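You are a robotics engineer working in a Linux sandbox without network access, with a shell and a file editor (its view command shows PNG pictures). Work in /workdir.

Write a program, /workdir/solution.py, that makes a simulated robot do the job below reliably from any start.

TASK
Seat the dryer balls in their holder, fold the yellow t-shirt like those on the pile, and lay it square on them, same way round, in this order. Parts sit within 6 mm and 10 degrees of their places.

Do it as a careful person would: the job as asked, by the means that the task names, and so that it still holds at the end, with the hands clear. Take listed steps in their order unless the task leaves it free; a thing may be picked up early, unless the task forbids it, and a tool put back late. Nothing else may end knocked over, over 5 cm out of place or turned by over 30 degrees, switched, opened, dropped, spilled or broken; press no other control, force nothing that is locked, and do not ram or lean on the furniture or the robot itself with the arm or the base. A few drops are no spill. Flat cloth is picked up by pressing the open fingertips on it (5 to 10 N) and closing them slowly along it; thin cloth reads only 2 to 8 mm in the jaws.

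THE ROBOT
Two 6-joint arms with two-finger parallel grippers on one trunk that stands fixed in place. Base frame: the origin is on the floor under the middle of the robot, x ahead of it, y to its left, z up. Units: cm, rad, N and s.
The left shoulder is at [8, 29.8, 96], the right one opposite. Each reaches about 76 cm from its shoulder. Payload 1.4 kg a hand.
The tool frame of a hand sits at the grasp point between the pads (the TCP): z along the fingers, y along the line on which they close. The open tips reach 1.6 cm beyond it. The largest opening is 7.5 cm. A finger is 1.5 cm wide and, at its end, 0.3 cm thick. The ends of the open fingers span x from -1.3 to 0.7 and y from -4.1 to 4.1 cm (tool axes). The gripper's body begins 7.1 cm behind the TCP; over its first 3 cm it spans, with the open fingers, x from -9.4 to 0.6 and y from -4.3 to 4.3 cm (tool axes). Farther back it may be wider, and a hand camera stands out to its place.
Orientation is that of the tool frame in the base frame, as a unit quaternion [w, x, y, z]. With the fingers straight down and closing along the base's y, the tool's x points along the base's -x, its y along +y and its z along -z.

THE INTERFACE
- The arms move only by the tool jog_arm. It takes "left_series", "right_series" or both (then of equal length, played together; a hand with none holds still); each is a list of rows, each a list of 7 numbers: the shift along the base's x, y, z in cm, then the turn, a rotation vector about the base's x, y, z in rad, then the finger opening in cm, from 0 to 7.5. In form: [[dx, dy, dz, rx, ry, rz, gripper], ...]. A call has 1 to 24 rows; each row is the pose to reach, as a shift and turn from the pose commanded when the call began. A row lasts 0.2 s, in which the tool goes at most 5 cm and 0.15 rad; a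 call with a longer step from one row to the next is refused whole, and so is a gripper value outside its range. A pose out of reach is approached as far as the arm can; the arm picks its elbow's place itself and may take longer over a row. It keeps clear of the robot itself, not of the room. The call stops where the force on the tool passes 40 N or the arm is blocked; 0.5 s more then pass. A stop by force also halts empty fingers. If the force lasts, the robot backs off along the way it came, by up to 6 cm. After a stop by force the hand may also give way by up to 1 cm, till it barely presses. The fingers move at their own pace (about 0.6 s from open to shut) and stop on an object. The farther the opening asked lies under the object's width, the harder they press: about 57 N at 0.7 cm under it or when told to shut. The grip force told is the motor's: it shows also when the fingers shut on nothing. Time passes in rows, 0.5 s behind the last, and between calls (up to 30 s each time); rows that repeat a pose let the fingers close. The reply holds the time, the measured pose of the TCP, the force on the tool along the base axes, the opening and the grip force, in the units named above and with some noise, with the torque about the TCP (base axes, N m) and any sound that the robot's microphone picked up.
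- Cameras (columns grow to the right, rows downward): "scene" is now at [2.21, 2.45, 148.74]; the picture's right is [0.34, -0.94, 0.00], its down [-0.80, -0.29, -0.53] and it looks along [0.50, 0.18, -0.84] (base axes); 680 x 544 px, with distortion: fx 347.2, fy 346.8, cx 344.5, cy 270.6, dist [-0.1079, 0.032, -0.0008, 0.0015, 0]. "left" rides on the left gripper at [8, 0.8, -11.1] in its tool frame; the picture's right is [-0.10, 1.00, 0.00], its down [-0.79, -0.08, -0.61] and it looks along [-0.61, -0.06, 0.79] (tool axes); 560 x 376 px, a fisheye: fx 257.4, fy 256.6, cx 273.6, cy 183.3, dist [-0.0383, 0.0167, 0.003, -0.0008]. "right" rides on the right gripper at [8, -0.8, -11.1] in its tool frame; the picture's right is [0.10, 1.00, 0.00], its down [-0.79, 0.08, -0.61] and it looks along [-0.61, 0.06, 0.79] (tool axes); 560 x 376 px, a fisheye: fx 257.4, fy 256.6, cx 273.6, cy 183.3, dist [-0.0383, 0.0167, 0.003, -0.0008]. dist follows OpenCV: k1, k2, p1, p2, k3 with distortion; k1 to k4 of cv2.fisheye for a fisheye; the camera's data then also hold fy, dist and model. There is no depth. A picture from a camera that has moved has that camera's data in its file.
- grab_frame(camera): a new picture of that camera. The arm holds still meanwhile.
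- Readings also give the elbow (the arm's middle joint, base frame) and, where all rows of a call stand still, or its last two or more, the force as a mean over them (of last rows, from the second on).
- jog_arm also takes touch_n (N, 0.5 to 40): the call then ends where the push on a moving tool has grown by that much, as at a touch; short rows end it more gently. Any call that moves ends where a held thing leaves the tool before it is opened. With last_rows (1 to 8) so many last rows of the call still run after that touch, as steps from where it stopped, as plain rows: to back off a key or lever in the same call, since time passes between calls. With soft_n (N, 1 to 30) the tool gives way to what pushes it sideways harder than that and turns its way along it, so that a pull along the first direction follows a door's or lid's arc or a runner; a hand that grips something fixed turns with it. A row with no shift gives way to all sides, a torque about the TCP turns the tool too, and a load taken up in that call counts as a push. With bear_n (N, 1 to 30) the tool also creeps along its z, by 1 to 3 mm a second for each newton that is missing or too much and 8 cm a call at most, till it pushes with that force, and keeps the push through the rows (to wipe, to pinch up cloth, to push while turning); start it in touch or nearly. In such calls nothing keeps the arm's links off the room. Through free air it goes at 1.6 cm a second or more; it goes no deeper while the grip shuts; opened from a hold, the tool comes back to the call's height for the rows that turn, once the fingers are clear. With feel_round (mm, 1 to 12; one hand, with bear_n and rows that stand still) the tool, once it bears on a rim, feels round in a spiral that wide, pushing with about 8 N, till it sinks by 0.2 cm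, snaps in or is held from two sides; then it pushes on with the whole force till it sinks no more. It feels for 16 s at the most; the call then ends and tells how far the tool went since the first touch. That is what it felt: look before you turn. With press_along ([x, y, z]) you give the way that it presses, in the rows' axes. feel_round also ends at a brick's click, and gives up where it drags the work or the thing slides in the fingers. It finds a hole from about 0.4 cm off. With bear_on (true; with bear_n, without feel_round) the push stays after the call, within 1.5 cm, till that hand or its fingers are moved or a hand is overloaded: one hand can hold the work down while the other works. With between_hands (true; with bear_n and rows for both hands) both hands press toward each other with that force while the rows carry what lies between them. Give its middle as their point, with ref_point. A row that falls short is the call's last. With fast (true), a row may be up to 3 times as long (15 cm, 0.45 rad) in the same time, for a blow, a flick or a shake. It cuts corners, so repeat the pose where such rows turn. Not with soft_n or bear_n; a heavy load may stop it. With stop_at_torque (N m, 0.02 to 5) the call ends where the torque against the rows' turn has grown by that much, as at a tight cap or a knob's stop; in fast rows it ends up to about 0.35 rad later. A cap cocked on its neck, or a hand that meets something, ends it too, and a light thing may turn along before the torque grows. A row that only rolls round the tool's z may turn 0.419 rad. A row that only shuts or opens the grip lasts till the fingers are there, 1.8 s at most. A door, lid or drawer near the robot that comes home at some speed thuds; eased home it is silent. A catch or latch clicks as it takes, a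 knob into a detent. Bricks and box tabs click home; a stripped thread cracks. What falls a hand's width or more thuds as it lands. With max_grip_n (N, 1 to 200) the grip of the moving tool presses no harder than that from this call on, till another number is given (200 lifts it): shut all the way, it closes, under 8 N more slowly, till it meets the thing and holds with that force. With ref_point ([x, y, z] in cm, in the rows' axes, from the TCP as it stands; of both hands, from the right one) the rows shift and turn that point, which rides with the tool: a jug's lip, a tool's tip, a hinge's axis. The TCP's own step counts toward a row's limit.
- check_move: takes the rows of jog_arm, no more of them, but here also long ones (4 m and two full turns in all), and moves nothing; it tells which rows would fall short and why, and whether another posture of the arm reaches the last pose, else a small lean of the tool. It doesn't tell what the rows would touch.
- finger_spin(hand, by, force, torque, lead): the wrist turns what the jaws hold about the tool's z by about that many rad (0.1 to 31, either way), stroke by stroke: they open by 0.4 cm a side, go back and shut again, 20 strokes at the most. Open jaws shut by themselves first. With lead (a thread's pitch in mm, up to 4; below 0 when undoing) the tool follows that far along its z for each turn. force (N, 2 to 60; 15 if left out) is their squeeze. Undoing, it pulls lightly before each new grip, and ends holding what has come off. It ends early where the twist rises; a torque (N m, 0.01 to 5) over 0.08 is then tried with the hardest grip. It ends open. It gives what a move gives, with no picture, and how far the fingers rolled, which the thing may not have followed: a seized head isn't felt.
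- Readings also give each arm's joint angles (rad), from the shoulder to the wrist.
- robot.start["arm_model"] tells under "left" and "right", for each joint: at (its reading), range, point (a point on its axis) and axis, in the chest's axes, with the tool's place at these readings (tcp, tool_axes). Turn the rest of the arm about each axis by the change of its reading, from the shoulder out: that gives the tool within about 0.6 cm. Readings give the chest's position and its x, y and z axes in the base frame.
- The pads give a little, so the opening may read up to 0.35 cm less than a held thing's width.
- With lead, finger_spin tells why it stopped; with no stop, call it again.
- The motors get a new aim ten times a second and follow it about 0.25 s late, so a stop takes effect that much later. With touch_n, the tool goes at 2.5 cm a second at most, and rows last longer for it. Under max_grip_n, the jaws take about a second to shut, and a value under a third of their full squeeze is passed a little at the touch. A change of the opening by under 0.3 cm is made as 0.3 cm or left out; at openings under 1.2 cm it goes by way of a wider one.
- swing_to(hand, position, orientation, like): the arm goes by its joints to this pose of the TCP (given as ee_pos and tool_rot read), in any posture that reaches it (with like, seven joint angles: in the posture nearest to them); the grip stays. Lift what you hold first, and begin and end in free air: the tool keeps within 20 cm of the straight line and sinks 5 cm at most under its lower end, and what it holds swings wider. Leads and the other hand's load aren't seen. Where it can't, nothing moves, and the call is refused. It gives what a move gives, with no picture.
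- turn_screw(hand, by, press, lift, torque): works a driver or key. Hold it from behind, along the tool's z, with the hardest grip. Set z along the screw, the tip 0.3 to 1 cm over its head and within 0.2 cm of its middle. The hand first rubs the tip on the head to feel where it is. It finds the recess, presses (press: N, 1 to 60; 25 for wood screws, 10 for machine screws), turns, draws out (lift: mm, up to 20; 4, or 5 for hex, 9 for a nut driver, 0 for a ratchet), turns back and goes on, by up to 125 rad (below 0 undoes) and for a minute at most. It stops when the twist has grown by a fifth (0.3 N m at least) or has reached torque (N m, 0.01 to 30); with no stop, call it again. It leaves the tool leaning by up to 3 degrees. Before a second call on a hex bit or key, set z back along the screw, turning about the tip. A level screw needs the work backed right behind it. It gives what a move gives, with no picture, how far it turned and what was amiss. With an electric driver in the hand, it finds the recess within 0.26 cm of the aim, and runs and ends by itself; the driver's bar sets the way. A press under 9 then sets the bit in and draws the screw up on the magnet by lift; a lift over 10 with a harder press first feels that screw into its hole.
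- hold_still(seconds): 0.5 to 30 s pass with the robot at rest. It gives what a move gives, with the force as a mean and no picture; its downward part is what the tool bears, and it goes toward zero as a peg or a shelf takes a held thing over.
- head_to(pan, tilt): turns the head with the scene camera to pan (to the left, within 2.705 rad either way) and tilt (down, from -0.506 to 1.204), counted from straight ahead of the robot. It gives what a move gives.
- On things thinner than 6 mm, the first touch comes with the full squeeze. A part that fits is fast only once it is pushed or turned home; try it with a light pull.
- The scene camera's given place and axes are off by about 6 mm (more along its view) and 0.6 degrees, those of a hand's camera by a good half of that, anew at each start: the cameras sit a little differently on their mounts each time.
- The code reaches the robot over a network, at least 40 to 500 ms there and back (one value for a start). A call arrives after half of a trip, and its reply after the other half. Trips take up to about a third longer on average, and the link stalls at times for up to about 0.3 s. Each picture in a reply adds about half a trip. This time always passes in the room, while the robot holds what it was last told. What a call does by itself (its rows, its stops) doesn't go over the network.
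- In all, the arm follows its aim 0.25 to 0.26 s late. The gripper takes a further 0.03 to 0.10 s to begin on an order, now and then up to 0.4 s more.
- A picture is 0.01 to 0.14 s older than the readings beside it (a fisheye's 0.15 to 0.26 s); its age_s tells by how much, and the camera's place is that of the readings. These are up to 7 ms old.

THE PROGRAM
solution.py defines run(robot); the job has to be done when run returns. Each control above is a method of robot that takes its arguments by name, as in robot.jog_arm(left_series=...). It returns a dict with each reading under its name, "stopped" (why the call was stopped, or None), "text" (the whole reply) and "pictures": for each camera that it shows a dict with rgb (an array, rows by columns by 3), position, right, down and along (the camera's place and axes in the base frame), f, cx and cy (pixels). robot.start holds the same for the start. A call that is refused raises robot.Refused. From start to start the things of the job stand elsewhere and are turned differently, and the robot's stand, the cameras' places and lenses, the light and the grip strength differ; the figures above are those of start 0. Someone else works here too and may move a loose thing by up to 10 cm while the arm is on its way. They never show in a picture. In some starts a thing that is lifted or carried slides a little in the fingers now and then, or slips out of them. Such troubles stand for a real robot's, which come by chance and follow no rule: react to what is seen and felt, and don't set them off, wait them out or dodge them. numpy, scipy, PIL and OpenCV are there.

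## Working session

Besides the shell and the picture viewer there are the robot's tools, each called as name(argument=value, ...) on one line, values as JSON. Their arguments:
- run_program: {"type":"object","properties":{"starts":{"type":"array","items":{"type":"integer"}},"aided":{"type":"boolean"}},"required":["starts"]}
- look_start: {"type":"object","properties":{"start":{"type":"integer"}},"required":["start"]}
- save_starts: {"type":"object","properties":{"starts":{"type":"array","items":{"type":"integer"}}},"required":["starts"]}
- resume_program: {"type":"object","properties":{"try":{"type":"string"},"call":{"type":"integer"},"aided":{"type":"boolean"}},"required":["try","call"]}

Start 0 reads:
t: 0.0
left_ee_pos: [28.52, 27.39, 97.31]
left_tool_rot: [0.001, -0.001, 1.0, 0.002]
left_contact_force: [0.3, 0.1, -0.1]
left_wrist_torque: [-0.01, 0.02, -0.02]
left_opening: 7.5
left_grip_force: 0.1
left_joint angles: [0.098, -0.007, 0.0, 1.859, 1.288, 1.574, 0.099]
left_elbow: [7.81, 29.79, 122.4]
right_ee_pos: [27.2, -1.12, 97.26]
right_tool_rot: [-0.002, -0.001, 1.0, 0.003]
right_contact_force: [-0.5, 0.2, 1.3]
right_wrist_torque: [0.01, 0.03, 0.01]
right_opening: 7.5
right_grip_force: 0.1
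right_joint angles: [0.843, 0.445, 0.0, 1.309, 1.386, 1.564, 0.84]
right_elbow: [14.91, -19.99, 119.79]
chest position: [0.0, 0.0, 96.0]
chest axes: [[1.0, 0.0, 0.0], [0.0, 1.0, 0.0], [0.0, 0.0, 1.0]]
head pan, tilt: [0.346, 1.007]
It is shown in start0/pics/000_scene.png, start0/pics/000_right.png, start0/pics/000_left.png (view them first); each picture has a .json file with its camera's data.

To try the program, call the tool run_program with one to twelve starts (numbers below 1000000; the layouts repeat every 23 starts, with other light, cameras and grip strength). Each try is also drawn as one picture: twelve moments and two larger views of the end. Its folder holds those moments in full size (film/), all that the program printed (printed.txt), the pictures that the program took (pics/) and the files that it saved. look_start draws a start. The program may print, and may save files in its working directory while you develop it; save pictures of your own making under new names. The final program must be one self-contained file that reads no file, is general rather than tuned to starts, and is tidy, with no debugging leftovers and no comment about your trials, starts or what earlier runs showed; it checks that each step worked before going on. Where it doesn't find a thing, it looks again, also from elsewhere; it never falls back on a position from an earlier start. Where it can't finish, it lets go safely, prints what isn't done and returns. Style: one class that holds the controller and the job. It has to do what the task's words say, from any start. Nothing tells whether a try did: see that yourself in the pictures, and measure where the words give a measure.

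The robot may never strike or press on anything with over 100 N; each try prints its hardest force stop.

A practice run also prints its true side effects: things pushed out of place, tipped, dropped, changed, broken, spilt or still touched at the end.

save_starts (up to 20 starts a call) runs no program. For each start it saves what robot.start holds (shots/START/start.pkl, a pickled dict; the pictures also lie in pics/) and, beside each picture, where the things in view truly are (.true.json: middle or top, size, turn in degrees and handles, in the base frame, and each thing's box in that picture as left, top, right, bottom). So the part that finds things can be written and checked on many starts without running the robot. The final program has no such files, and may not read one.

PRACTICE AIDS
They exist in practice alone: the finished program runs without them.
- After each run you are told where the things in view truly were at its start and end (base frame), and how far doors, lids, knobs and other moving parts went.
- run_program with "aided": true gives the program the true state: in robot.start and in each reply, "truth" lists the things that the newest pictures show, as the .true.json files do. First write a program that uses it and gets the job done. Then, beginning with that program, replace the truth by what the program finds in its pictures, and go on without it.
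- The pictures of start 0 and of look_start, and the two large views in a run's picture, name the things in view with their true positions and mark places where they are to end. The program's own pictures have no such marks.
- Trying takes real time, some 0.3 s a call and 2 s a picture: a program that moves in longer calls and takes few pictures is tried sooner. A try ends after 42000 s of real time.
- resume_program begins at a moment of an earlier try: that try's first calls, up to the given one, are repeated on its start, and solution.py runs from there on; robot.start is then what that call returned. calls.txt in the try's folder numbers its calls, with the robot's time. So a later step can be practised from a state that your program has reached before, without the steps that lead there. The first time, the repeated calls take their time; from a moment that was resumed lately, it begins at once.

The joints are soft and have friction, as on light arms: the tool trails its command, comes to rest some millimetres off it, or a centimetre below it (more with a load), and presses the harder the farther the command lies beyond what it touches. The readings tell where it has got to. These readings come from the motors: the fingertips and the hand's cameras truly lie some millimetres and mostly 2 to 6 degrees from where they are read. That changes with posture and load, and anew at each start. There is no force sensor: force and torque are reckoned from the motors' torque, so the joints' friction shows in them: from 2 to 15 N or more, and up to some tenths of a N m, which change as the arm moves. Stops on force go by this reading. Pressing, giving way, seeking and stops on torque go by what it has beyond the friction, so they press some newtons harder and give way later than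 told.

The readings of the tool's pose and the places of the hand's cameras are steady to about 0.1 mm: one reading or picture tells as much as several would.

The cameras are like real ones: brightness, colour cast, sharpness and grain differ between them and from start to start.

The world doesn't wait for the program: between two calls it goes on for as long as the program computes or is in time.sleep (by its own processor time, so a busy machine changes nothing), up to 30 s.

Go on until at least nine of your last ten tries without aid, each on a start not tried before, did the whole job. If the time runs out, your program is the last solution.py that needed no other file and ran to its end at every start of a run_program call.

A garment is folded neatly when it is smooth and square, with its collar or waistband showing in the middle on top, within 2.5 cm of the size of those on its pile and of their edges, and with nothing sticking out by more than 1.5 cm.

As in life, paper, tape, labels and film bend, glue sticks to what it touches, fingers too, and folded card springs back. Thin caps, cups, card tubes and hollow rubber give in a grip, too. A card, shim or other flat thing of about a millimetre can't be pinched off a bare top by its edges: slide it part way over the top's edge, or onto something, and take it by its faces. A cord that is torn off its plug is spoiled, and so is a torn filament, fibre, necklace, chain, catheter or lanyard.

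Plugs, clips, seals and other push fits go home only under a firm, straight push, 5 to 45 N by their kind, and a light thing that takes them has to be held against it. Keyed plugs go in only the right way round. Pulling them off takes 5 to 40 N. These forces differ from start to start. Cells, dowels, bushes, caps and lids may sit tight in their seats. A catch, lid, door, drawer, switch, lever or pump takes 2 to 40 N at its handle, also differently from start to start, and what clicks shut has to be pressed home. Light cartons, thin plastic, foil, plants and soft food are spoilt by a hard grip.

```bash
cd /workdir; ls -laR . | head -50; cat start0/pics/*.json; nproc; free -g; python3 -c "import cv2, scipy, numpy; print(cv2.__version__, scipy.__version__, numpy.__version__)"; pip list 2>/dev/null
```

```text
.:
total 16
drwxr-xr-x  4 agent agent 4096 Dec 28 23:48 .
drwxr-xr-x 22 root  root  4096 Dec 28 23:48 ..
drwxr-xr-x  2 agent agent 4096 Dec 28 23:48 pics
drwxr-xr-x  3 agent agent 4096 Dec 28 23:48 start0

./pics:
total 8
drwxr-xr-x 2 agent agent 4096 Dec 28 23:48 .
drwxr-xr-x 4 agent agent 4096 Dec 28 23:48 ..

./start0:
total 12
drwxr-xr-x 3 agent agent 4096 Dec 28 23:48 .
drwxr-xr-x 4 agent agent 4096 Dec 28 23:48 ..
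drwxr-xr-x 2 agent agent 4096 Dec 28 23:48 pics

./start0/pics:
total 1072
drwxr-xr-x 2 agent agent   4096 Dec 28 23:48 .
drwxr-xr-x 3 agent agent   4096 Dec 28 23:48 ..
-rw-r--r-- 1 agent agent    272 Jan  1  1970 000_left.json
-rw-r--r-- 1 agent agent 242651 Jan  1  1970 000_left.png
-rw-r--r-- 1 agent agent    271 Jan  1  1970 000_right.json
-rw-r--r-- 1 agent agent 301198 Jan  1  1970 000_right.png
-rw-r--r-- 1 agent agent    268 Jan  1  1970 000_scene.json
-rw-r--r-- 1 agent agent 526384 Jan  1  1970 000_scene.png
{"position": [20.46, 28.14, 108.46], "right": [0.0958, 0.9954, 0.0019], "down": [0.7874, -0.0769, 0.6117], "along": [0.609, -0.0571, -0.7911], "f": 257.4, "cx": 273.6, "cy": 183.3, "fy": 256.6, "dist": [-0.0383, 0.0167, 0.003, -0.0008], "model": "fisheye", "age_s": 0.198}{"position": [19.17, -2.02, 108.39], "right": [-0.0995, 0.995, 0.0052], "down": [0.7898, 0.0758, 0.6088], "along": [0.6053, 0.0646, -0.7934], "f": 257.4, "cx": 273.6, "cy": 183.3, "fy": 256.6, "dist": [-0.0383, 0.0167, 0.003, -0.0008], "model": "fisheye", "age_s": 0.206}{"position": [2.21, 2.45, 148.74], "right": [0.3385, -0.941, 0.0], "down": [-0.7952, -0.286, -0.5347], "along": [0.5032, 0.181, -0.845], "f": 347.2, "cx": 344.5, "cy": 270.6, "fy": 346.8, "dist": [-0.1079, 0.032, -0.0008, 0.0015, 0], "model": "radial", "age_s": 0.075}2
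               total        used        free      shared  buff/cache   available
Mem:               3           0           3           0           0           3
Swap:              0           0           0
4.12.0 1.16.1 2.3.5
```

View /workdir/start0/pics/000_scene.png

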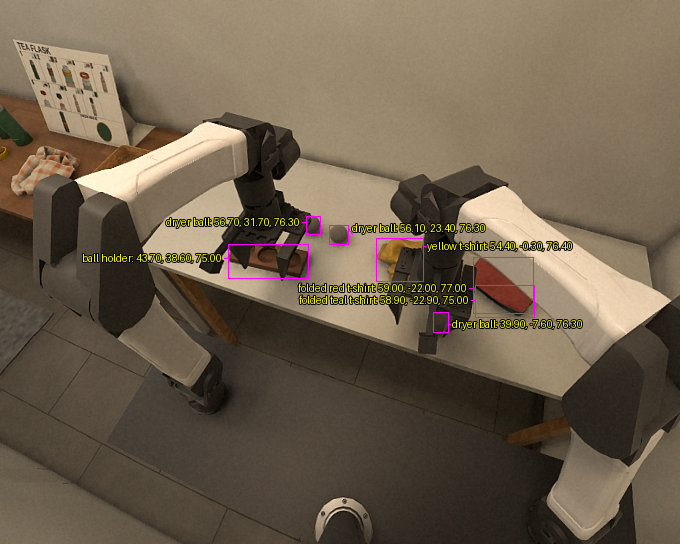

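View /workdir/start0/pics/000_right.png

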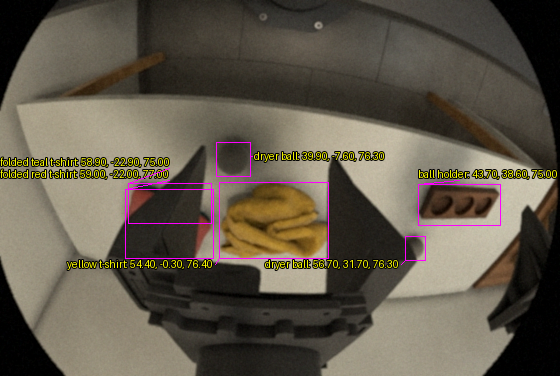

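View /workdir/start0/pics/000_left.png

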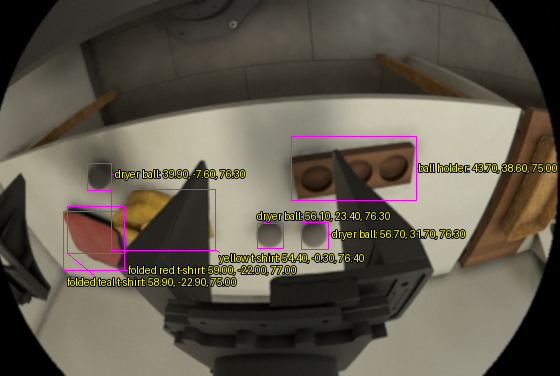

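save_starts(starts=[0,1,2,3,4,5,6,7,8,9,10,11])

```text
shots/0: start.pkl, pics/000_scene.true.json, pics/000_right.true.json, pics/000_left.true.json
shots/1: start.pkl, pics/000_scene.true.json, pics/000_right.true.json, pics/000_left.true.json
shots/2: start.pkl, pics/000_scene.true.json, pics/000_right.true.json, pics/000_left.true.json
shots/3: start.pkl, pics/000_scene.true.json, pics/000_right.true.json, pics/000_left.true.json
shots/4: start.pkl, pics/000_scene.true.json, pics/000_right.true.json, pics/000_left.true.json
shots/5: start.pkl, pics/000_scene.true.json, pics/000_right.true.json, pics/000_left.true.json
shots/6: start.pkl, pics/000_scene.true.json, pics/000_right.true.json, pics/000_left.true.json
shots/7: start.pkl, pics/000_scene.true.json, pics/000_right.true.json, pics/000_left.true.json
shots/8: start.pkl, pics/000_scene.true.json, pics/000_right.true.json, pics/000_left.true.json
shots/9: start.pkl, pics/000_scene.true.json, pics/000_right.true.json, pics/000_left.true.json
shots/10: start.pkl, pics/000_scene.true.json, pics/000_right.true.json, pics/000_left.true.json
shots/11: start.pkl, pics/000_scene.true.json, pics/000_right.true.json, pics/000_left.true.json
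```

look_start(start=1)

```text
t: 0.0
left_ee_pos: [32.05, 9.6, 97.26]
left_tool_rot: [-0.001, -0.001, 1.0, 0.003]
left_contact_force: [-0.3, -0.2, 0.1]
left_wrist_torque: [0.01, -0.01, -0.03]
left_opening: 7.5
left_grip_force: 0.0
left_joint angles: [0.592, 0.368, 0.0, 1.415, 1.361, 1.574, 0.593]
left_elbow: [15.6, 23.61, 120.62]
right_ee_pos: [29.65, -15.38, 102.55]
right_tool_rot: [0.001, 0.0, 1.0, 0.004]
right_contact_force: [0.4, -0.2, 0.1]
right_wrist_torque: [-0.01, 0.0, 0.03]
right_opening: 7.5
right_grip_force: 0.0
right_joint angles: [0.478, 0.18, 0.0, 1.447, 1.51, 1.566, 0.478]
right_elbow: [11.99, -26.9, 122.0]
chest position: [0.0, -0.01, 96.0]
chest axes: [[1.0, 0.0, 0.0], [0.0, 1.0, 0.0], [0.0, 0.0, 1.0]]
head pan, tilt: [-0.194, 1.004]
pictures: runs/002_start1/pics/000_scene.png, runs/002_start1/pics/000_right.png, runs/002_start1/pics/000_left.png
```

```bash
cd /workdir; cat shots/0/pics/000_scene.true.json; echo; python3 -c "
import pickle
s=pickle.load(open('shots/0/start.pkl','rb'))
for k,v in s.items():
    if k=='pictures':
        for c,p in v.items():
            print(c,{a:(b if a!='rgb' else b.shape) for a,b in p.items()})
    else: print(k,v)
"; ls -R shots/0 runs
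```

```text
{"time_s": 0.0, "things": [{"name": "ball holder", "centre": [43.7, 38.6, 75.0], "size": [7.2, 20.0, 2.1], "yaw": -175.0, "tilt": 0, "foot_top_z": [74.0, 76.1], "box": [228, 244, 308, 278]}, {"name": "dryer ball", "centre": [56.1, 23.4, 76.3], "size": [5.0, 5.0, 4.7], "yaw": 77.0, "tilt": 0, "foot_top_z": [74.0, 78.7], "box": [329, 225, 348, 244]}, {"name": "dryer ball", "centre": [56.7, 31.7, 76.3], "size": [5.0, 5.0, 4.7], "yaw": 122.0, "tilt": 0, "foot_top_z": [74.0, 78.7], "box": [306, 216, 320, 234]}, {"name": "dryer ball", "centre": [39.9, -7.6, 76.3], "size": [5.0, 5.0, 4.7], "yaw": 85.0, "tilt": 0, "foot_top_z": [74.0, 78.7], "box": [433, 312, 448, 332]}, {"name": "yellow t-shirt", "centre": [54.4, -0.3, 76.4], "corners": [[58.5, 11.4, 74.2], [46.6, 5.1, 74.2], [48.7, -8.0, 78.0], [64.9, -8.5, 74.4]], "top_z": 81.0, "own_corners": [[53.0, 2.1, 74.2], [49.4, 7.1, 74.3], [51.6, 7.7, 74.4], [59.3, -5.5, 74.1]], "lies_open": 0.26, "neck": [56.6, 11.5, 74.2], "box": [376, 238, 423, 281]}, {"name": "folded red t-shirt", "centre": [59.0, -22.0, 77.0], "size": [18.0, 19.9, 2.0], "yaw": -113.0, "tilt": 0, "foot_top_z": [76.0, 78.1], "box": [473, 257, 533, 313]}, {"name": "folded teal t-shirt", "centre": [58.9, -22.9, 75.0], "size": [18.0, 19.9, 2.0], "yaw": -116.0, "tilt": 0, "foot_top_z": [73.7, 76.2], "box": [475, 285, 534, 317]}]}
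stopped None
text t: 0.0
left_ee_pos: [28.52, 27.39, 97.31]
left_tool_rot: [0.001, -0.001, 1.0, 0.002]
left_contact_force: [0.3, 0.1, -0.1]
left_wrist_torque: [-0.01, 0.02, -0.02]
left_opening: 7.5
left_grip_force: 0.1
left_joint angles: [0.098, -0.007, 0.0, 1.859, 1.288, 1.574, 0.099]
left_elbow: [7.81, 29.79, 122.4]
right_ee_pos: [27.2, -1.12, 97.26]
right_tool_rot: [-0.002, -0.001, 1.0, 0.003]
right_contact_force: [-0.5, 0.2, 1.3]
right_wrist_torque: [0.01, 0.03, 0.01]
right_opening: 7.5
right_grip_force: 0.1
right_joint angles: [0.843, 0.445, 0.0, 1.309, 1.386, 1.564, 0.84]
right_elbow: [14.91, -19.99, 119.79]
chest position: [0.0, 0.0, 96.0]
chest axes: [[1.0, 0.0, 0.0], [0.0, 1.0, 0.0], [0.0, 0.0, 1.0]]
head pan, tilt: [0.346, 1.007]
t 0.0
left_ee_pos [28.52, 27.39, 97.31]
left_tool_rot [0.001, -0.001, 1.0, 0.002]
left_contact_force [0.3, 0.1, -0.1]
left_wrist_torque [-0.01, 0.02, -0.02]
left_opening 7.5
left_grip_force 0.1
left_joint angles [0.098, -0.007, 0.0, 1.859, 1.288, 1.574, 0.099]
left_elbow [7.81, 29.79, 122.4]
right_ee_pos [27.2, -1.12, 97.26]
right_tool_rot [-0.002, -0.001, 1.0, 0.003]
right_contact_force [-0.5, 0.2, 1.3]
right_wrist_torque [0.01, 0.03, 0.01]
right_opening 7.5
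right_grip_force 0.1
right_joint angles [0.843, 0.445, 0.0, 1.309, 1.386, 1.564, 0.84]
right_elbow [14.91, -19.99, 119.79]
chest position [0.0, 0.0, 96.0]
chest axes [[1.0, 0.0, 0.0], [0.0, 1.0, 0.0], [0.0, 0.0, 1.0]]
head pan, tilt [0.346, 1.007]
scene {'position': array([  2.21,   2.45, 148.74]), 'right': array([ 0.3385, -0.941 ,  0.    ]), 'down': array([-0.7952, -0.286 , -0.5347]), 'along': array([ 0.5032,  0.181 , -0.845 ]), 'f': 347.2, 'cx': 344.5, 'cy': 270.6, 'fy': 346.8, 'dist': array([-0.1079,  0.032 , -0.0008,  0.0015,  0.    ]), 'model': 'radial', 'age_s': 0.075, 'rgb': (544, 680, 3)}
right {'position': array([ 19.17,  -2.02, 108.39]), 'right': array([-0.0995,  0.995 ,  0.0052]), 'down': array([0.7898, 0.0758, 0.6088]), 'along': array([ 0.6053,  0.0646, -0.7934]), 'f': 257.4, 'cx': 273.6, 'cy': 183.3, 'fy': 256.6, 'dist': array([-0.0383,  0.0167,  0.003 , -0.0008]), 'model': 'fisheye', 'age_s': 0.206, 'rgb': (376, 560, 3)}
left {'position': array([ 20.46,  28.14, 108.46]), 'right': array([0.0958, 0.9954, 0.0019]), 'down': array([ 0.7874, -0.0769,  0.6117]), 'along': array([ 0.609 , -0.0571, -0.7911]), 'f': 257.4, 'cx': 273.6, 'cy': 183.3, 'fy': 256.6, 'dist': array([-0.0383,  0.0167,  0.003 , -0.0008]), 'model': 'fisheye', 'age_s': 0.198, 'rgb': (376, 560, 3)}
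arm_model {'left': {'at': [0.09844, -0.00628, 0.0, 1.8586, 1.28875, 1.57446, 0.10001], 'range': [[-2.58309, 3.01942], [-1.53589, 2.05949], [0.0, 0.0], [0.03491, 3.05433], [-1.53589, 1.53589], [0.03491, 3.10669], [-2.05949, 2.05949]], 'point': [[6.0, 30.0, -4.09], [7.99, 29.8, 0.0], [7.99, 29.8, 0.0], [7.82, 29.82, 26.4], [32.9, 27.34, 25.36], [36.84, 26.95, 17.96], [32.91, 27.35, 14.43]], 'axis': [[0.0, 0.0, -1.0], [0.0983, 0.9952, 0.0], [0.0, 0.0, 0.0], [0.0983, 0.9952, 0.0], [0.0983, 0.9952, 0.0], [0.9952, -0.0983, 0.0006], [-0.0009, -0.0035, 1.0]], 'slides': [False, False, False, False, False, False, False], 'tcp': [28.52, 27.39, 1.32], 'tool_axes': [[-1.0, -0.0016, -0.0009], [-0.0016, 1.0, 0.0035], [0.0009, 0.0035, -1.0]]}, 'right': {'at': [0.84247, 0.44471, 0.0, 1.3083, 1.38597, 1.56416, 0.8402], 'range': [[-2.58309, 3.01942], [-1.53589, 2.05949], [0.0, 0.0], [0.03491, 3.05433], [-1.53589, 1.53589], [0.03491, 3.10669], [-2.05949, 2.05949]], 'point': [[6.0, -30.0, -4.09], [7.33, -28.51, 0.0], [7.33, -28.51, 0.0], [14.89, -20.03, 23.83], [31.65, -1.24, 25.29], [34.29, 1.73, 17.9], [31.65, -1.2, 14.36]], 'axis': [[0.0, 0.0, 1.0], [-0.7463, 0.6656, 0.0], [0.0, 0.0, 0.0], [-0.7463, 0.6656, 0.0], [-0.7463, 0.6656, 0.0], [-0.6656, -0.7463, -0.0026], [-0.0032, 0.0063, -1.0]], 'slides': [False, False, False, False, False, False, False], 'tcp': [27.21, -1.13, 1.27], 'tool_axes': [[-1.0, -0.0023, 0.0032], [-0.0022, 1.0, 0.0063], [-0.0032, 0.0063, -1.0]]}}
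runs:
002_start1

runs/002_start1:
pics

runs/002_start1/pics:
000_left.json
000_left.png
000_right.json
000_right.png
000_scene.json
000_scene.png

shots/0:
pics
start.pkl

shots/0/pics:
000_left.json
000_left.png
000_left.true.json
000_right.json
000_right.png
000_right.true.json
000_scene.json
000_scene.png
000_scene.true.json
```

save_starts(starts=[12,13,14,15,16,17,18,19,20,21,22])

```text
shots/12: start.pkl, pics/000_scene.true.json, pics/000_right.true.json, pics/000_left.true.json
shots/13: start.pkl, pics/000_scene.true.json, pics/000_right.true.json, pics/000_left.true.json
shots/14: start.pkl, pics/000_scene.true.json, pics/000_right.true.json, pics/000_left.true.json
shots/15: start.pkl, pics/000_scene.true.json, pics/000_right.true.json, pics/000_left.true.json
shots/16: start.pkl, pics/000_scene.true.json, pics/000_right.true.json, pics/000_left.true.json
shots/17: start.pkl, pics/000_scene.true.json, pics/000_right.true.json, pics/000_left.true.json
shots/18: start.pkl, pics/000_scene.true.json, pics/000_right.true.json, pics/000_left.true.json
shots/19: start.pkl, pics/000_scene.true.json, pics/000_right.true.json, pics/000_left.true.json
shots/20: start.pkl, pics/000_scene.true.json, pics/000_right.true.json, pics/000_left.true.json
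shots/21: start.pkl, pics/000_scene.true.json, pics/000_right.true.json, pics/000_left.true.json
shots/22: start.pkl, pics/000_scene.true.json, pics/000_right.true.json, pics/000_left.true.json
```

View /workdir/runs/002_start1/pics/000_scene.png

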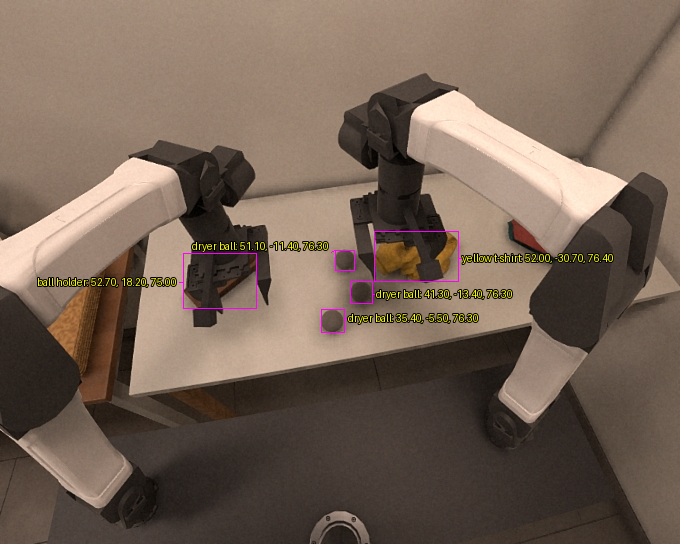

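```bash
cd /workdir; python3 -c "
import json,pickle
for i in range(23):
    th={}
    for c in ['scene','left','right']:
        for t in json.load(open(f'shots/{i}/pics/000_{c}.true.json'))['things']:
            th[(t['name'],tuple(t['centre']))]=t
    s=pickle.load(open(f'shots/{i}/start.pkl','rb'))
    print('---',i,s['left_ee_pos'],s['right_ee_pos'],s['head pan, tilt'],s['chest position'])
    for k,t in sorted(th.items()):
        print('  ',{a:b for a,b in t.items() if a not in('box','tilt','corners','own_corners')})
"
python3 -c "
from PIL import Image
for k in range(2):
    W=Image.new('RGB',(4*510,3*408))
    for j in range(12):
        i=k*12+j
        if i>22: break
        W.paste(Image.open(f'/workdir/shots/{i}/pics/000_scene.png').resize((510,408)),((j%4)*510,(j//4)*408))
    W.save(f'/tmp/m{k}.png')
"
```

```text
--- 0 [28.52, 27.39, 97.31] [27.2, -1.12, 97.26] [0.346, 1.007] [0.0, 0.0, 96.0]
   {'name': 'ball holder', 'centre': [43.7, 38.6, 75.0], 'size': [7.2, 20.0, 2.1], 'yaw': -175.0, 'foot_top_z': [74.0, 76.1]}
   {'name': 'dryer ball', 'centre': [39.9, -7.6, 76.3], 'size': [5.0, 5.0, 4.7], 'yaw': 85.0, 'foot_top_z': [74.0, 78.7]}
   {'name': 'dryer ball', 'centre': [56.1, 23.4, 76.3], 'size': [5.0, 5.0, 4.7], 'yaw': 77.0, 'foot_top_z': [74.0, 78.7]}
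   {'name': 'dryer ball', 'centre': [56.7, 31.7, 76.3], 'size': [5.0, 5.0, 4.7], 'yaw': 122.0, 'foot_top_z': [74.0, 78.7]}
   {'name': 'folded red t-shirt', 'centre': [59.0, -22.0, 77.0], 'size': [18.0, 19.9, 2.0], 'yaw': -113.0, 'foot_top_z': [76.0, 78.1]}
   {'name': 'folded teal t-shirt', 'centre': [58.9, -22.9, 75.0], 'size': [18.0, 19.9, 2.0], 'yaw': -116.0, 'foot_top_z': [73.7, 76.2]}
   {'name': 'yellow t-shirt', 'centre': [54.4, -0.3, 76.4], 'top_z': 81.0, 'lies_open': 0.26, 'neck': [56.6, 11.5, 74.2]}
--- 1 [32.05, 9.6, 97.26] [29.65, -15.38, 102.55] [-0.194, 1.004] [0.0, -0.01, 96.0]
   {'name': 'ball holder', 'centre': [52.7, 18.2, 75.0], 'size': [7.2, 20.0, 2.1], 'yaw': -144.0, 'foot_top_z': [74.0, 76.1]}
   {'name': 'dryer ball', 'centre': [35.4, -5.5, 76.3], 'size': [5.0, 5.0, 4.7], 'yaw': -89.0, 'foot_top_z': [74.0, 78.7]}
   {'name': 'dryer ball', 'centre': [41.3, -13.4, 76.3], 'size': [5.0, 5.0, 4.7], 'yaw': -111.0, 'foot_top_z': [74.0, 78.7]}
   {'name': 'dryer ball', 'centre': [51.1, -11.4, 76.3], 'size': [5.0, 5.0, 4.7], 'yaw': -2.0, 'foot_top_z': [74.0, 78.7]}
   {'name': 'yellow t-shirt', 'centre': [52.0, -30.7, 76.4], 'top_z': 81.0, 'lies_open': 0.26, 'neck': [49.2, -19.0, 74.2]}
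--- 2 [25.17, 10.36, 101.43] [29.96, -14.2, 97.26] [0.047, 1.023] [-0.02, -0.0, 96.0]
   {'name': 'ball holder', 'centre': [49.6, 23.3, 75.0], 'size': [7.2, 20.0, 2.1], 'yaw': -36.0, 'foot_top_z': [74.0, 76.1]}
   {'name': 'dryer ball', 'centre': [37.8, 4.1, 76.3], 'size': [5.0, 5.0, 4.7], 'yaw': 170.0, 'foot_top_z': [74.0, 78.7]}
   {'name': 'dryer ball', 'centre': [41.6, -15.1, 76.3], 'size': [5.0, 5.0, 4.7], 'yaw': 166.0, 'foot_top_z': [74.0, 78.7]}
   {'name': 'dryer ball', 'centre': [50.0, -5.3, 76.3], 'size': [5.0, 5.0, 4.7], 'yaw': 62.0, 'foot_top_z': [74.0, 78.7]}
   {'name': 'yellow t-shirt', 'centre': [57.6, -24.0, 76.4], 'top_z': 81.0, 'lies_open': 0.26, 'neck': [60.0, -12.3, 74.2]}
--- 3 [29.93, 14.79, 101.61] [30.68, -13.04, 101.18] [-0.031, 0.981] [0.03, -0.0, 95.99]
   {'name': 'ball holder', 'centre': [53.6, 25.4, 75.0], 'size': [7.2, 20.0, 2.1], 'yaw': -124.0, 'foot_top_z': [74.0, 76.1]}
   {'name': 'dryer ball', 'centre': [45.0, -27.5, 76.3], 'size': [5.0, 5.0, 4.7], 'yaw': 131.0, 'foot_top_z': [74.0, 78.7]}
   {'name': 'dryer ball', 'centre': [50.2, 3.8, 76.3], 'size': [5.0, 5.0, 4.7], 'yaw': 8.0, 'foot_top_z': [74.0, 78.7]}
   {'name': 'dryer ball', 'centre': [59.9, 0.9, 76.3], 'size': [5.0, 5.0, 4.7], 'yaw': -140.0, 'foot_top_z': [74.0, 78.7]}
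   {'name': 'yellow t-shirt', 'centre': [52.9, -17.7, 76.4], 'top_z': 81.0, 'lies_open': 0.26, 'neck': [57.1, -6.4, 74.2]}
--- 4 [30.63, 13.32, 97.38] [30.48, -13.37, 97.33] [-0.01, 1.089] [0.01, -0.01, 96.0]
   {'name': 'ball holder', 'centre': [47.6, 15.2, 75.0], 'size': [7.2, 20.0, 2.1], 'yaw': 102.0, 'foot_top_z': [74.0, 76.1]}
   {'name': 'dryer ball', 'centre': [28.1, -3.8, 76.3], 'size': [5.0, 5.0, 4.7], 'yaw': 72.0, 'foot_top_z': [74.0, 78.7]}
   {'name': 'dryer ball', 'centre': [42.4, 30.0, 76.3], 'size': [5.0, 5.0, 4.7], 'yaw': -83.0, 'foot_top_z': [74.0, 78.7]}
   {'name': 'dryer ball', 'centre': [45.6, -28.6, 76.3], 'size': [5.0, 5.0, 4.7], 'yaw': 142.0, 'foot_top_z': [74.0, 78.7]}
   {'name': 'yellow t-shirt', 'centre': [42.8, -9.7, 76.4], 'top_z': 81.0, 'lies_open': 0.26, 'neck': [43.8, 2.3, 74.2]}
--- 5 [28.33, 17.64, 100.11] [32.11, -9.24, 97.29] [-0.037, 1.023] [-0.0, 0.0, 96.0]
   {'name': 'ball holder', 'centre': [57.2, 24.7, 75.0], 'size': [7.2, 20.0, 2.1], 'yaw': 96.0, 'foot_top_z': [74.0, 76.1]}
   {'name': 'dryer ball', 'centre': [36.4, -16.6, 76.3], 'size': [5.0, 5.0, 4.7], 'yaw': 177.0, 'foot_top_z': [74.0, 78.7]}
   {'name': 'dryer ball', 'centre': [46.7, 12.0, 76.3], 'size': [5.0, 5.0, 4.7], 'yaw': -124.0, 'foot_top_z': [74.0, 78.7]}
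   {'name': 'dryer ball', 'centre': [53.5, 2.8, 76.3], 'size': [5.0, 5.0, 4.7], 'yaw': -140.0, 'foot_top_z': [74.0, 78.7]}
   {'name': 'yellow t-shirt', 'centre': [56.3, -19.5, 76.4], 'top_z': 81.0, 'lies_open': 0.26, 'neck': [55.2, -7.6, 74.2]}
--- 6 [24.02, 48.55, 97.21] [31.0, -12.28, 97.29] [0.073, 0.862] [-0.01, -0.01, 96.0]
   {'name': 'ball holder', 'centre': [43.5, 30.4, 75.0], 'size': [7.2, 20.0, 2.1], 'yaw': -22.0, 'foot_top_z': [74.0, 76.1]}
   {'name': 'dryer ball', 'centre': [37.3, 13.4, 76.3], 'size': [5.0, 5.0, 4.7], 'yaw': -91.0, 'foot_top_z': [74.0, 78.7]}
   {'name': 'dryer ball', 'centre': [43.4, -32.1, 76.3], 'size': [5.0, 5.0, 4.7], 'yaw': -60.0, 'foot_top_z': [74.0, 78.7]}
   {'name': 'dryer ball', 'centre': [53.6, 14.6, 76.3], 'size': [5.0, 5.0, 4.7], 'yaw': -42.0, 'foot_top_z': [74.0, 78.7]}
   {'name': 'yellow t-shirt', 'centre': [49.7, -7.2, 76.4], 'top_z': 81.0, 'lies_open': 0.26, 'neck': [48.4, 4.7, 74.2]}
--- 7 [31.69, 10.53, 97.35] [30.44, -13.48, 100.07] [-0.065, 1.084] [-0.0, 0.01, 96.01]
   {'name': 'ball holder', 'centre': [38.6, 32.9, 75.0], 'size': [7.2, 20.0, 2.1], 'yaw': -94.0, 'foot_top_z': [74.0, 76.1]}
   {'name': 'dryer ball', 'centre': [26.4, -9.2, 76.3], 'size': [5.0, 5.0, 4.7], 'yaw': 34.0, 'foot_top_z': [74.0, 78.7]}
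   {'name': 'dryer ball', 'centre': [36.4, 8.0, 76.3], 'size': [5.0, 5.0, 4.7], 'yaw': 66.0, 'foot_top_z': [74.0, 78.7]}
   {'name': 'dryer ball', 'centre': [39.4, -36.5, 76.3], 'size': [5.0, 5.0, 4.7], 'yaw': 66.0, 'foot_top_z': [74.0, 78.7]}
   {'name': 'yellow t-shirt', 'centre': [44.9, -20.0, 76.4], 'top_z': 81.0, 'lies_open': 0.27, 'neck': [46.1, -8.1, 74.2]}
--- 8 [29.24, 42.04, 97.1] [30.87, -24.55, 102.26] [-0.019, 0.887] [0.0, 0.01, 96.0]
   {'name': 'ball holder', 'centre': [37.1, 14.8, 75.0], 'size': [7.2, 20.0, 2.1], 'yaw': 179.0, 'foot_top_z': [74.0, 76.1]}
   {'name': 'dryer ball', 'centre': [33.5, -13.9, 76.3], 'size': [5.0, 5.0, 4.7], 'yaw': -160.0, 'foot_top_z': [74.0, 78.7]}
   {'name': 'dryer ball', 'centre': [34.8, -27.2, 76.3], 'size': [5.0, 5.0, 4.7], 'yaw': 71.0, 'foot_top_z': [74.0, 78.7]}
   {'name': 'dryer ball', 'centre': [55.8, 8.0, 76.3], 'size': [5.0, 5.0, 4.7], 'yaw': -152.0, 'foot_top_z': [74.0, 78.7]}
   {'name': 'yellow t-shirt', 'centre': [51.3, -34.2, 76.4], 'top_z': 81.0, 'lies_open': 0.26, 'neck': [53.5, -22.4, 74.2]}
--- 9 [31.98, 23.28, 97.33] [26.96, -3.12, 99.24] [0.133, 0.976] [-0.0, 0.01, 95.99]
   {'name': 'ball holder', 'centre': [58.5, 21.0, 75.0], 'size': [7.2, 20.0, 2.1], 'yaw': 5.0, 'foot_top_z': [74.0, 76.1]}
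   {'name': 'dryer ball', 'centre': [45.0, 1.5, 76.3], 'size': [5.0, 5.0, 4.7], 'yaw': 32.0, 'foot_top_z': [74.0, 78.7]}
   {'name': 'dryer ball', 'centre': [47.0, 15.9, 76.3], 'size': [5.0, 5.0, 4.7], 'yaw': 118.0, 'foot_top_z': [74.0, 78.7]}
   {'name': 'dryer ball', 'centre': [48.9, 35.6, 76.3], 'size': [5.0, 5.0, 4.7], 'yaw': 88.0, 'foot_top_z': [74.0, 78.7]}
   {'name': 'yellow t-shirt', 'centre': [60.2, -11.7, 76.4], 'top_z': 81.0, 'lies_open': 0.26, 'neck': [63.5, -0.2, 74.2]}
--- 10 [28.21, 41.58, 100.32] [26.77, 5.03, 97.15] [0.553, 1.059] [-0.01, -0.0, 95.99]
   {'name': 'ball holder', 'centre': [34.2, 61.7, 75.0], 'size': [7.2, 20.0, 2.1], 'yaw': 10.0, 'foot_top_z': [74.0, 76.1]}
   {'name': 'dryer ball', 'centre': [33.1, 0.3, 76.3], 'size': [5.0, 5.0, 4.7], 'yaw': 122.0, 'foot_top_z': [74.0, 78.7]}
   {'name': 'dryer ball', 'centre': [35.7, 27.8, 76.3], 'size': [5.0, 5.0, 4.7], 'yaw': 156.0, 'foot_top_z': [74.0, 78.7]}
   {'name': 'dryer ball', 'centre': [46.9, 40.7, 76.3], 'size': [5.0, 5.0, 4.7], 'yaw': 149.0, 'foot_top_z': [74.0, 78.7]}
   {'name': 'folded red t-shirt', 'centre': [41.8, -24.9, 77.0], 'size': [18.0, 19.9, 2.0], 'yaw': -106.0, 'foot_top_z': [76.0, 78.1]}
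   {'name': 'folded teal t-shirt', 'centre': [41.9, -25.7, 75.0], 'size': [18.0, 19.9, 2.0], 'yaw': -109.0, 'foot_top_z': [73.7, 76.2]}
   {'name': 'yellow t-shirt', 'centre': [44.5, 13.8, 76.4], 'top_z': 81.0, 'lies_open': 0.26, 'neck': [42.8, 25.6, 74.2]}
--- 11 [31.66, 10.34, 97.35] [29.89, -14.85, 97.29] [0.038, 1.105] [0.0, 0.0, 95.98]
   {'name': 'ball holder', 'centre': [46.2, 25.7, 75.0], 'size': [7.2, 20.0, 2.1], 'yaw': 48.0, 'foot_top_z': [74.0, 76.1]}
   {'name': 'dryer ball', 'centre': [25.2, -26.8, 76.3], 'size': [5.0, 5.0, 4.7], 'yaw': 162.0, 'foot_top_z': [74.0, 78.7]}
   {'name': 'dryer ball', 'centre': [29.5, -3.2, 76.3], 'size': [5.0, 5.0, 4.7], 'yaw': -178.0, 'foot_top_z': [74.0, 78.7]}
   {'name': 'dryer ball', 'centre': [30.3, 7.5, 76.3], 'size': [5.0, 5.0, 4.7], 'yaw': 116.0, 'foot_top_z': [74.0, 78.7]}
   {'name': 'folded red t-shirt', 'centre': [38.0, -48.9, 77.0], 'size': [18.0, 19.9, 2.0], 'yaw': -97.0, 'foot_top_z': [76.0, 78.1]}
   {'name': 'folded teal t-shirt', 'centre': [38.4, -49.6, 75.0], 'size': [18.0, 19.9, 2.0], 'yaw': -100.0, 'foot_top_z': [73.7, 76.2]}
   {'name': 'yellow t-shirt', 'centre': [41.0, -22.5, 76.4], 'top_z': 81.0, 'lies_open': 0.26, 'neck': [41.8, -10.5, 74.2]}
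--- 12 [30.03, 14.28, 100.15] [30.74, -13.37, 97.46] [0.152, 1.075] [0.01, -0.0, 96.01]
   {'name': 'ball holder', 'centre': [46.5, 8.5, 75.0], 'size': [7.2, 20.0, 2.1], 'yaw': 100.0, 'foot_top_z': [74.0, 76.1]}
   {'name': 'dryer ball', 'centre': [33.1, -1.9, 76.3], 'size': [5.0, 5.0, 4.7], 'yaw': 41.0, 'foot_top_z': [74.0, 78.7]}
   {'name': 'dryer ball', 'centre': [35.0, -15.9, 76.3], 'size': [5.0, 5.0, 4.7], 'yaw': 32.0, 'foot_top_z': [74.0, 78.7]}
   {'name': 'dryer ball', 'centre': [40.5, 19.6, 76.3], 'size': [5.0, 5.0, 4.7], 'yaw': -43.0, 'foot_top_z': [74.0, 78.7]}
   {'name': 'folded red t-shirt', 'centre': [45.4, -40.3, 77.0], 'size': [18.0, 19.9, 2.0], 'yaw': -66.0, 'foot_top_z': [76.0, 78.1]}
   {'name': 'folded teal t-shirt', 'centre': [46.1, -40.3, 75.0], 'size': [18.0, 19.9, 2.0], 'yaw': -69.0, 'foot_top_z': [73.7, 76.2]}
   {'name': 'yellow t-shirt', 'centre': [48.1, -9.4, 76.4], 'top_z': 81.0, 'lies_open': 0.26, 'neck': [48.8, 2.6, 74.2]}
--- 13 [34.16, 19.8, 97.26] [26.53, -6.32, 97.25] [0.04, 0.995] [-0.01, 0.01, 95.99]
   {'name': 'ball holder', 'centre': [44.6, 28.8, 75.0], 'size': [7.2, 20.0, 2.1], 'yaw': 76.0, 'foot_top_z': [74.0, 76.1]}
   {'name': 'dryer ball', 'centre': [38.1, 8.1, 76.3], 'size': [5.0, 5.0, 4.7], 'yaw': 146.0, 'foot_top_z': [74.0, 78.7]}
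   {'name': 'dryer ball', 'centre': [45.3, -23.7, 76.3], 'size': [5.0, 5.0, 4.7], 'yaw': 152.0, 'foot_top_z': [74.0, 78.7]}
   {'name': 'dryer ball', 'centre': [51.5, 11.7, 76.3], 'size': [5.0, 5.0, 4.7], 'yaw': -100.0, 'foot_top_z': [74.0, 78.7]}
   {'name': 'yellow t-shirt', 'centre': [54.1, -10.9, 76.4], 'top_z': 81.0, 'lies_open': 0.26, 'neck': [55.6, 1.0, 74.2]}
--- 14 [25.6, 29.98, 97.27] [27.02, 3.61, 97.29] [0.312, 0.988] [0.01, -0.01, 96.0]
   {'name': 'ball holder', 'centre': [55.8, 51.6, 75.0], 'size': [7.2, 20.0, 2.1], 'yaw': -50.0, 'foot_top_z': [74.0, 76.1]}
   {'name': 'dryer ball', 'centre': [38.5, -1.4, 76.3], 'size': [5.0, 5.0, 4.7], 'yaw': 133.0, 'foot_top_z': [74.0, 78.7]}
   {'name': 'dryer ball', 'centre': [46.0, 35.5, 76.3], 'size': [5.0, 5.0, 4.7], 'yaw': -163.0, 'foot_top_z': [74.0, 78.7]}
   {'name': 'dryer ball', 'centre': [54.8, 30.3, 76.3], 'size': [5.0, 5.0, 4.7], 'yaw': 37.0, 'foot_top_z': [74.0, 78.7]}
   {'name': 'yellow t-shirt', 'centre': [54.0, 3.4, 76.4], 'top_z': 81.0, 'lies_open': 0.26, 'neck': [51.9, 15.2, 74.2]}
--- 15 [26.46, 46.3, 100.68] [29.68, -15.43, 97.29] [-0.297, 1.101] [-0.01, -0.01, 96.02]
   {'name': 'ball holder', 'centre': [58.8, 23.4, 75.0], 'size': [7.2, 20.0, 2.1], 'yaw': -92.0, 'foot_top_z': [74.0, 76.1]}
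   {'name': 'dryer ball', 'centre': [37.5, -12.7, 76.3], 'size': [5.0, 5.0, 4.7], 'yaw': -100.0, 'foot_top_z': [74.0, 78.7]}
   {'name': 'dryer ball', 'centre': [39.5, 27.3, 76.3], 'size': [5.0, 5.0, 4.7], 'yaw': 62.0, 'foot_top_z': [74.0, 78.7]}
   {'name': 'dryer ball', 'centre': [42.8, -35.6, 76.3], 'size': [5.0, 5.0, 4.7], 'yaw': 58.0, 'foot_top_z': [74.0, 78.7]}
   {'name': 'yellow t-shirt', 'centre': [56.5, -11.6, 76.4], 'top_z': 81.0, 'lies_open': 0.26, 'neck': [53.4, 0.0, 74.2]}
--- 16 [34.07, 20.04, 97.28] [26.69, -5.5, 97.33] [0.223, 1.061] [-0.02, 0.01, 96.0]
   {'name': 'ball holder', 'centre': [49.9, 32.3, 75.0], 'size': [7.2, 20.0, 2.1], 'yaw': 148.0, 'foot_top_z': [74.0, 76.1]}
   {'name': 'dryer ball', 'centre': [36.7, 14.5, 76.3], 'size': [5.0, 5.0, 4.7], 'yaw': 28.0, 'foot_top_z': [74.0, 78.7]}
   {'name': 'dryer ball', 'centre': [40.9, -21.6, 76.3], 'size': [5.0, 5.0, 4.7], 'yaw': 107.0, 'foot_top_z': [74.0, 78.7]}
   {'name': 'dryer ball', 'centre': [55.5, 12.7, 76.3], 'size': [5.0, 5.0, 4.7], 'yaw': 153.0, 'foot_top_z': [74.0, 78.7]}
   {'name': 'yellow t-shirt', 'centre': [42.9, -7.6, 76.4], 'top_z': 81.0, 'lies_open': 0.26, 'neck': [45.1, 4.2, 74.2]}
--- 17 [32.22, 9.11, 97.33] [34.5, -18.99, 97.27] [-0.134, 1.023] [-0.01, 0.02, 95.99]
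   {'name': 'ball holder', 'centre': [57.8, 27.0, 75.0], 'size': [7.2, 20.0, 2.1], 'yaw': 88.0, 'foot_top_z': [74.0, 76.1]}
   {'name': 'dryer ball', 'centre': [33.6, -12.8, 76.3], 'size': [5.0, 5.0, 4.7], 'yaw': 135.0, 'foot_top_z': [74.0, 78.7]}
   {'name': 'dryer ball', 'centre': [35.8, -39.4, 76.3], 'size': [5.0, 5.0, 4.7], 'yaw': -76.0, 'foot_top_z': [74.0, 78.7]}
   {'name': 'dryer ball', 'centre': [38.3, -1.8, 76.3], 'size': [5.0, 5.0, 4.7], 'yaw': -165.0, 'foot_top_z': [74.0, 78.7]}
   {'name': 'yellow t-shirt', 'centre': [51.7, -12.7, 76.4], 'top_z': 81.0, 'lies_open': 0.26, 'neck': [53.4, -0.8, 74.2]}
--- 18 [31.45, 23.99, 100.62] [26.92, -4.08, 97.34] [0.082, 1.061] [0.02, 0.0, 96.01]
   {'name': 'ball holder', 'centre': [50.2, 24.3, 75.0], 'size': [7.2, 20.0, 2.1], 'yaw': -41.0, 'foot_top_z': [74.0, 76.1]}
   {'name': 'dryer ball', 'centre': [29.2, 15.5, 76.3], 'size': [5.0, 5.0, 4.7], 'yaw': 5.0, 'foot_top_z': [74.0, 78.7]}
   {'name': 'dryer ball', 'centre': [32.4, 28.7, 76.3], 'size': [5.0, 5.0, 4.7], 'yaw': -172.0, 'foot_top_z': [74.0, 78.7]}
   {'name': 'dryer ball', 'centre': [34.8, -17.5, 76.3], 'size': [5.0, 5.0, 4.7], 'yaw': 44.0, 'foot_top_z': [74.0, 78.7]}
   {'name': 'yellow t-shirt', 'centre': [47.8, -5.2, 76.4], 'top_z': 81.0, 'lies_open': 0.27, 'neck': [49.0, 6.7, 74.2]}
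--- 19 [33.24, 21.04, 97.31] [27.06, -3.89, 97.24] [0.192, 0.991] [-0.01, 0.0, 95.99]
   {'name': 'ball holder', 'centre': [53.1, 37.9, 75.0], 'size': [7.2, 20.0, 2.1], 'yaw': -44.0, 'foot_top_z': [74.0, 76.1]}
   {'name': 'dryer ball', 'centre': [41.2, -18.0, 76.3], 'size': [5.0, 5.0, 4.7], 'yaw': 148.0, 'foot_top_z': [74.0, 78.7]}
   {'name': 'dryer ball', 'centre': [46.4, 11.8, 76.3], 'size': [5.0, 5.0, 4.7], 'yaw': 180.0, 'foot_top_z': [74.0, 78.7]}
   {'name': 'dryer ball', 'centre': [56.9, 14.8, 76.3], 'size': [5.0, 5.0, 4.7], 'yaw': -16.0, 'foot_top_z': [74.0, 78.7]}
   {'name': 'yellow t-shirt', 'centre': [53.9, -6.5, 76.4], 'top_z': 81.0, 'lies_open': 0.26, 'neck': [55.3, 5.4, 74.2]}
--- 20 [33.03, 21.29, 97.21] [26.25, -7.2, 97.33] [0.101, 1.093] [0.0, 0.0, 96.0]
   {'name': 'ball holder', 'centre': [45.6, 30.6, 75.0], 'size': [7.2, 20.0, 2.1], 'yaw': 63.0, 'foot_top_z': [74.0, 76.1]}
   {'name': 'dryer ball', 'centre': [29.2, -25.7, 76.3], 'size': [5.0, 5.0, 4.7], 'yaw': 148.0, 'foot_top_z': [74.0, 78.7]}
   {'name': 'dryer ball', 'centre': [31.0, 13.7, 76.3], 'size': [5.0, 5.0, 4.7], 'yaw': 11.0, 'foot_top_z': [74.0, 78.7]}
   {'name': 'dryer ball', 'centre': [45.1, 18.1, 76.3], 'size': [5.0, 5.0, 4.7], 'yaw': -165.0, 'foot_top_z': [74.0, 78.7]}
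   {'name': 'yellow t-shirt', 'centre': [45.7, -12.6, 76.4], 'top_z': 81.0, 'lies_open': 0.26, 'neck': [47.9, -0.8, 74.2]}
--- 21 [25.94, 8.13, 101.56] [29.99, -14.45, 97.29] [-0.093, 0.956] [0.0, -0.01, 95.99]
   {'name': 'ball holder', 'centre': [56.8, 26.1, 75.0], 'size': [7.2, 20.0, 2.1], 'yaw': 6.0, 'foot_top_z': [74.0, 76.1]}
   {'name': 'dryer ball', 'centre': [41.2, -32.4, 76.3], 'size': [5.0, 5.0, 4.7], 'yaw': -66.0, 'foot_top_z': [74.0, 78.7]}
   {'name': 'dryer ball', 'centre': [47.6, 3.5, 76.3], 'size': [5.0, 5.0, 4.7], 'yaw': 20.0, 'foot_top_z': [74.0, 78.7]}
   {'name': 'dryer ball', 'centre': [53.1, -6.4, 76.3], 'size': [5.0, 5.0, 4.7], 'yaw': 97.0, 'foot_top_z': [74.0, 78.7]}
   {'name': 'yellow t-shirt', 'centre': [57.5, -27.0, 76.4], 'top_z': 81.0, 'lies_open': 0.26, 'neck': [62.7, -16.2, 74.2]}
--- 22 [33.77, 20.2, 97.22] [26.25, -7.2, 97.33] [0.101, 0.995] [0.01, 0.01, 96.0]
   {'name': 'ball holder', 'centre': [49.1, 23.6, 75.0], 'size': [7.2, 20.0, 2.1], 'yaw': -161.0, 'foot_top_z': [74.0, 76.1]}
   {'name': 'dryer ball', 'centre': [38.7, -11.4, 76.3], 'size': [5.0, 5.0, 4.7], 'yaw': -77.0, 'foot_top_z': [74.0, 78.7]}
   {'name': 'dryer ball', 'centre': [41.5, 7.0, 76.3], 'size': [5.0, 5.0, 4.7], 'yaw': 171.0, 'foot_top_z': [74.0, 78.7]}
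   {'name': 'dryer ball', 'centre': [49.8, 2.8, 76.3], 'size': [5.0, 5.0, 4.7], 'yaw': 119.0, 'foot_top_z': [74.0, 78.7]}
   {'name': 'yellow t-shirt', 'centre': [56.1, -12.3, 76.4], 'top_z': 81.0, 'lies_open': 0.26, 'neck': [56.5, -0.3, 74.2]}
```

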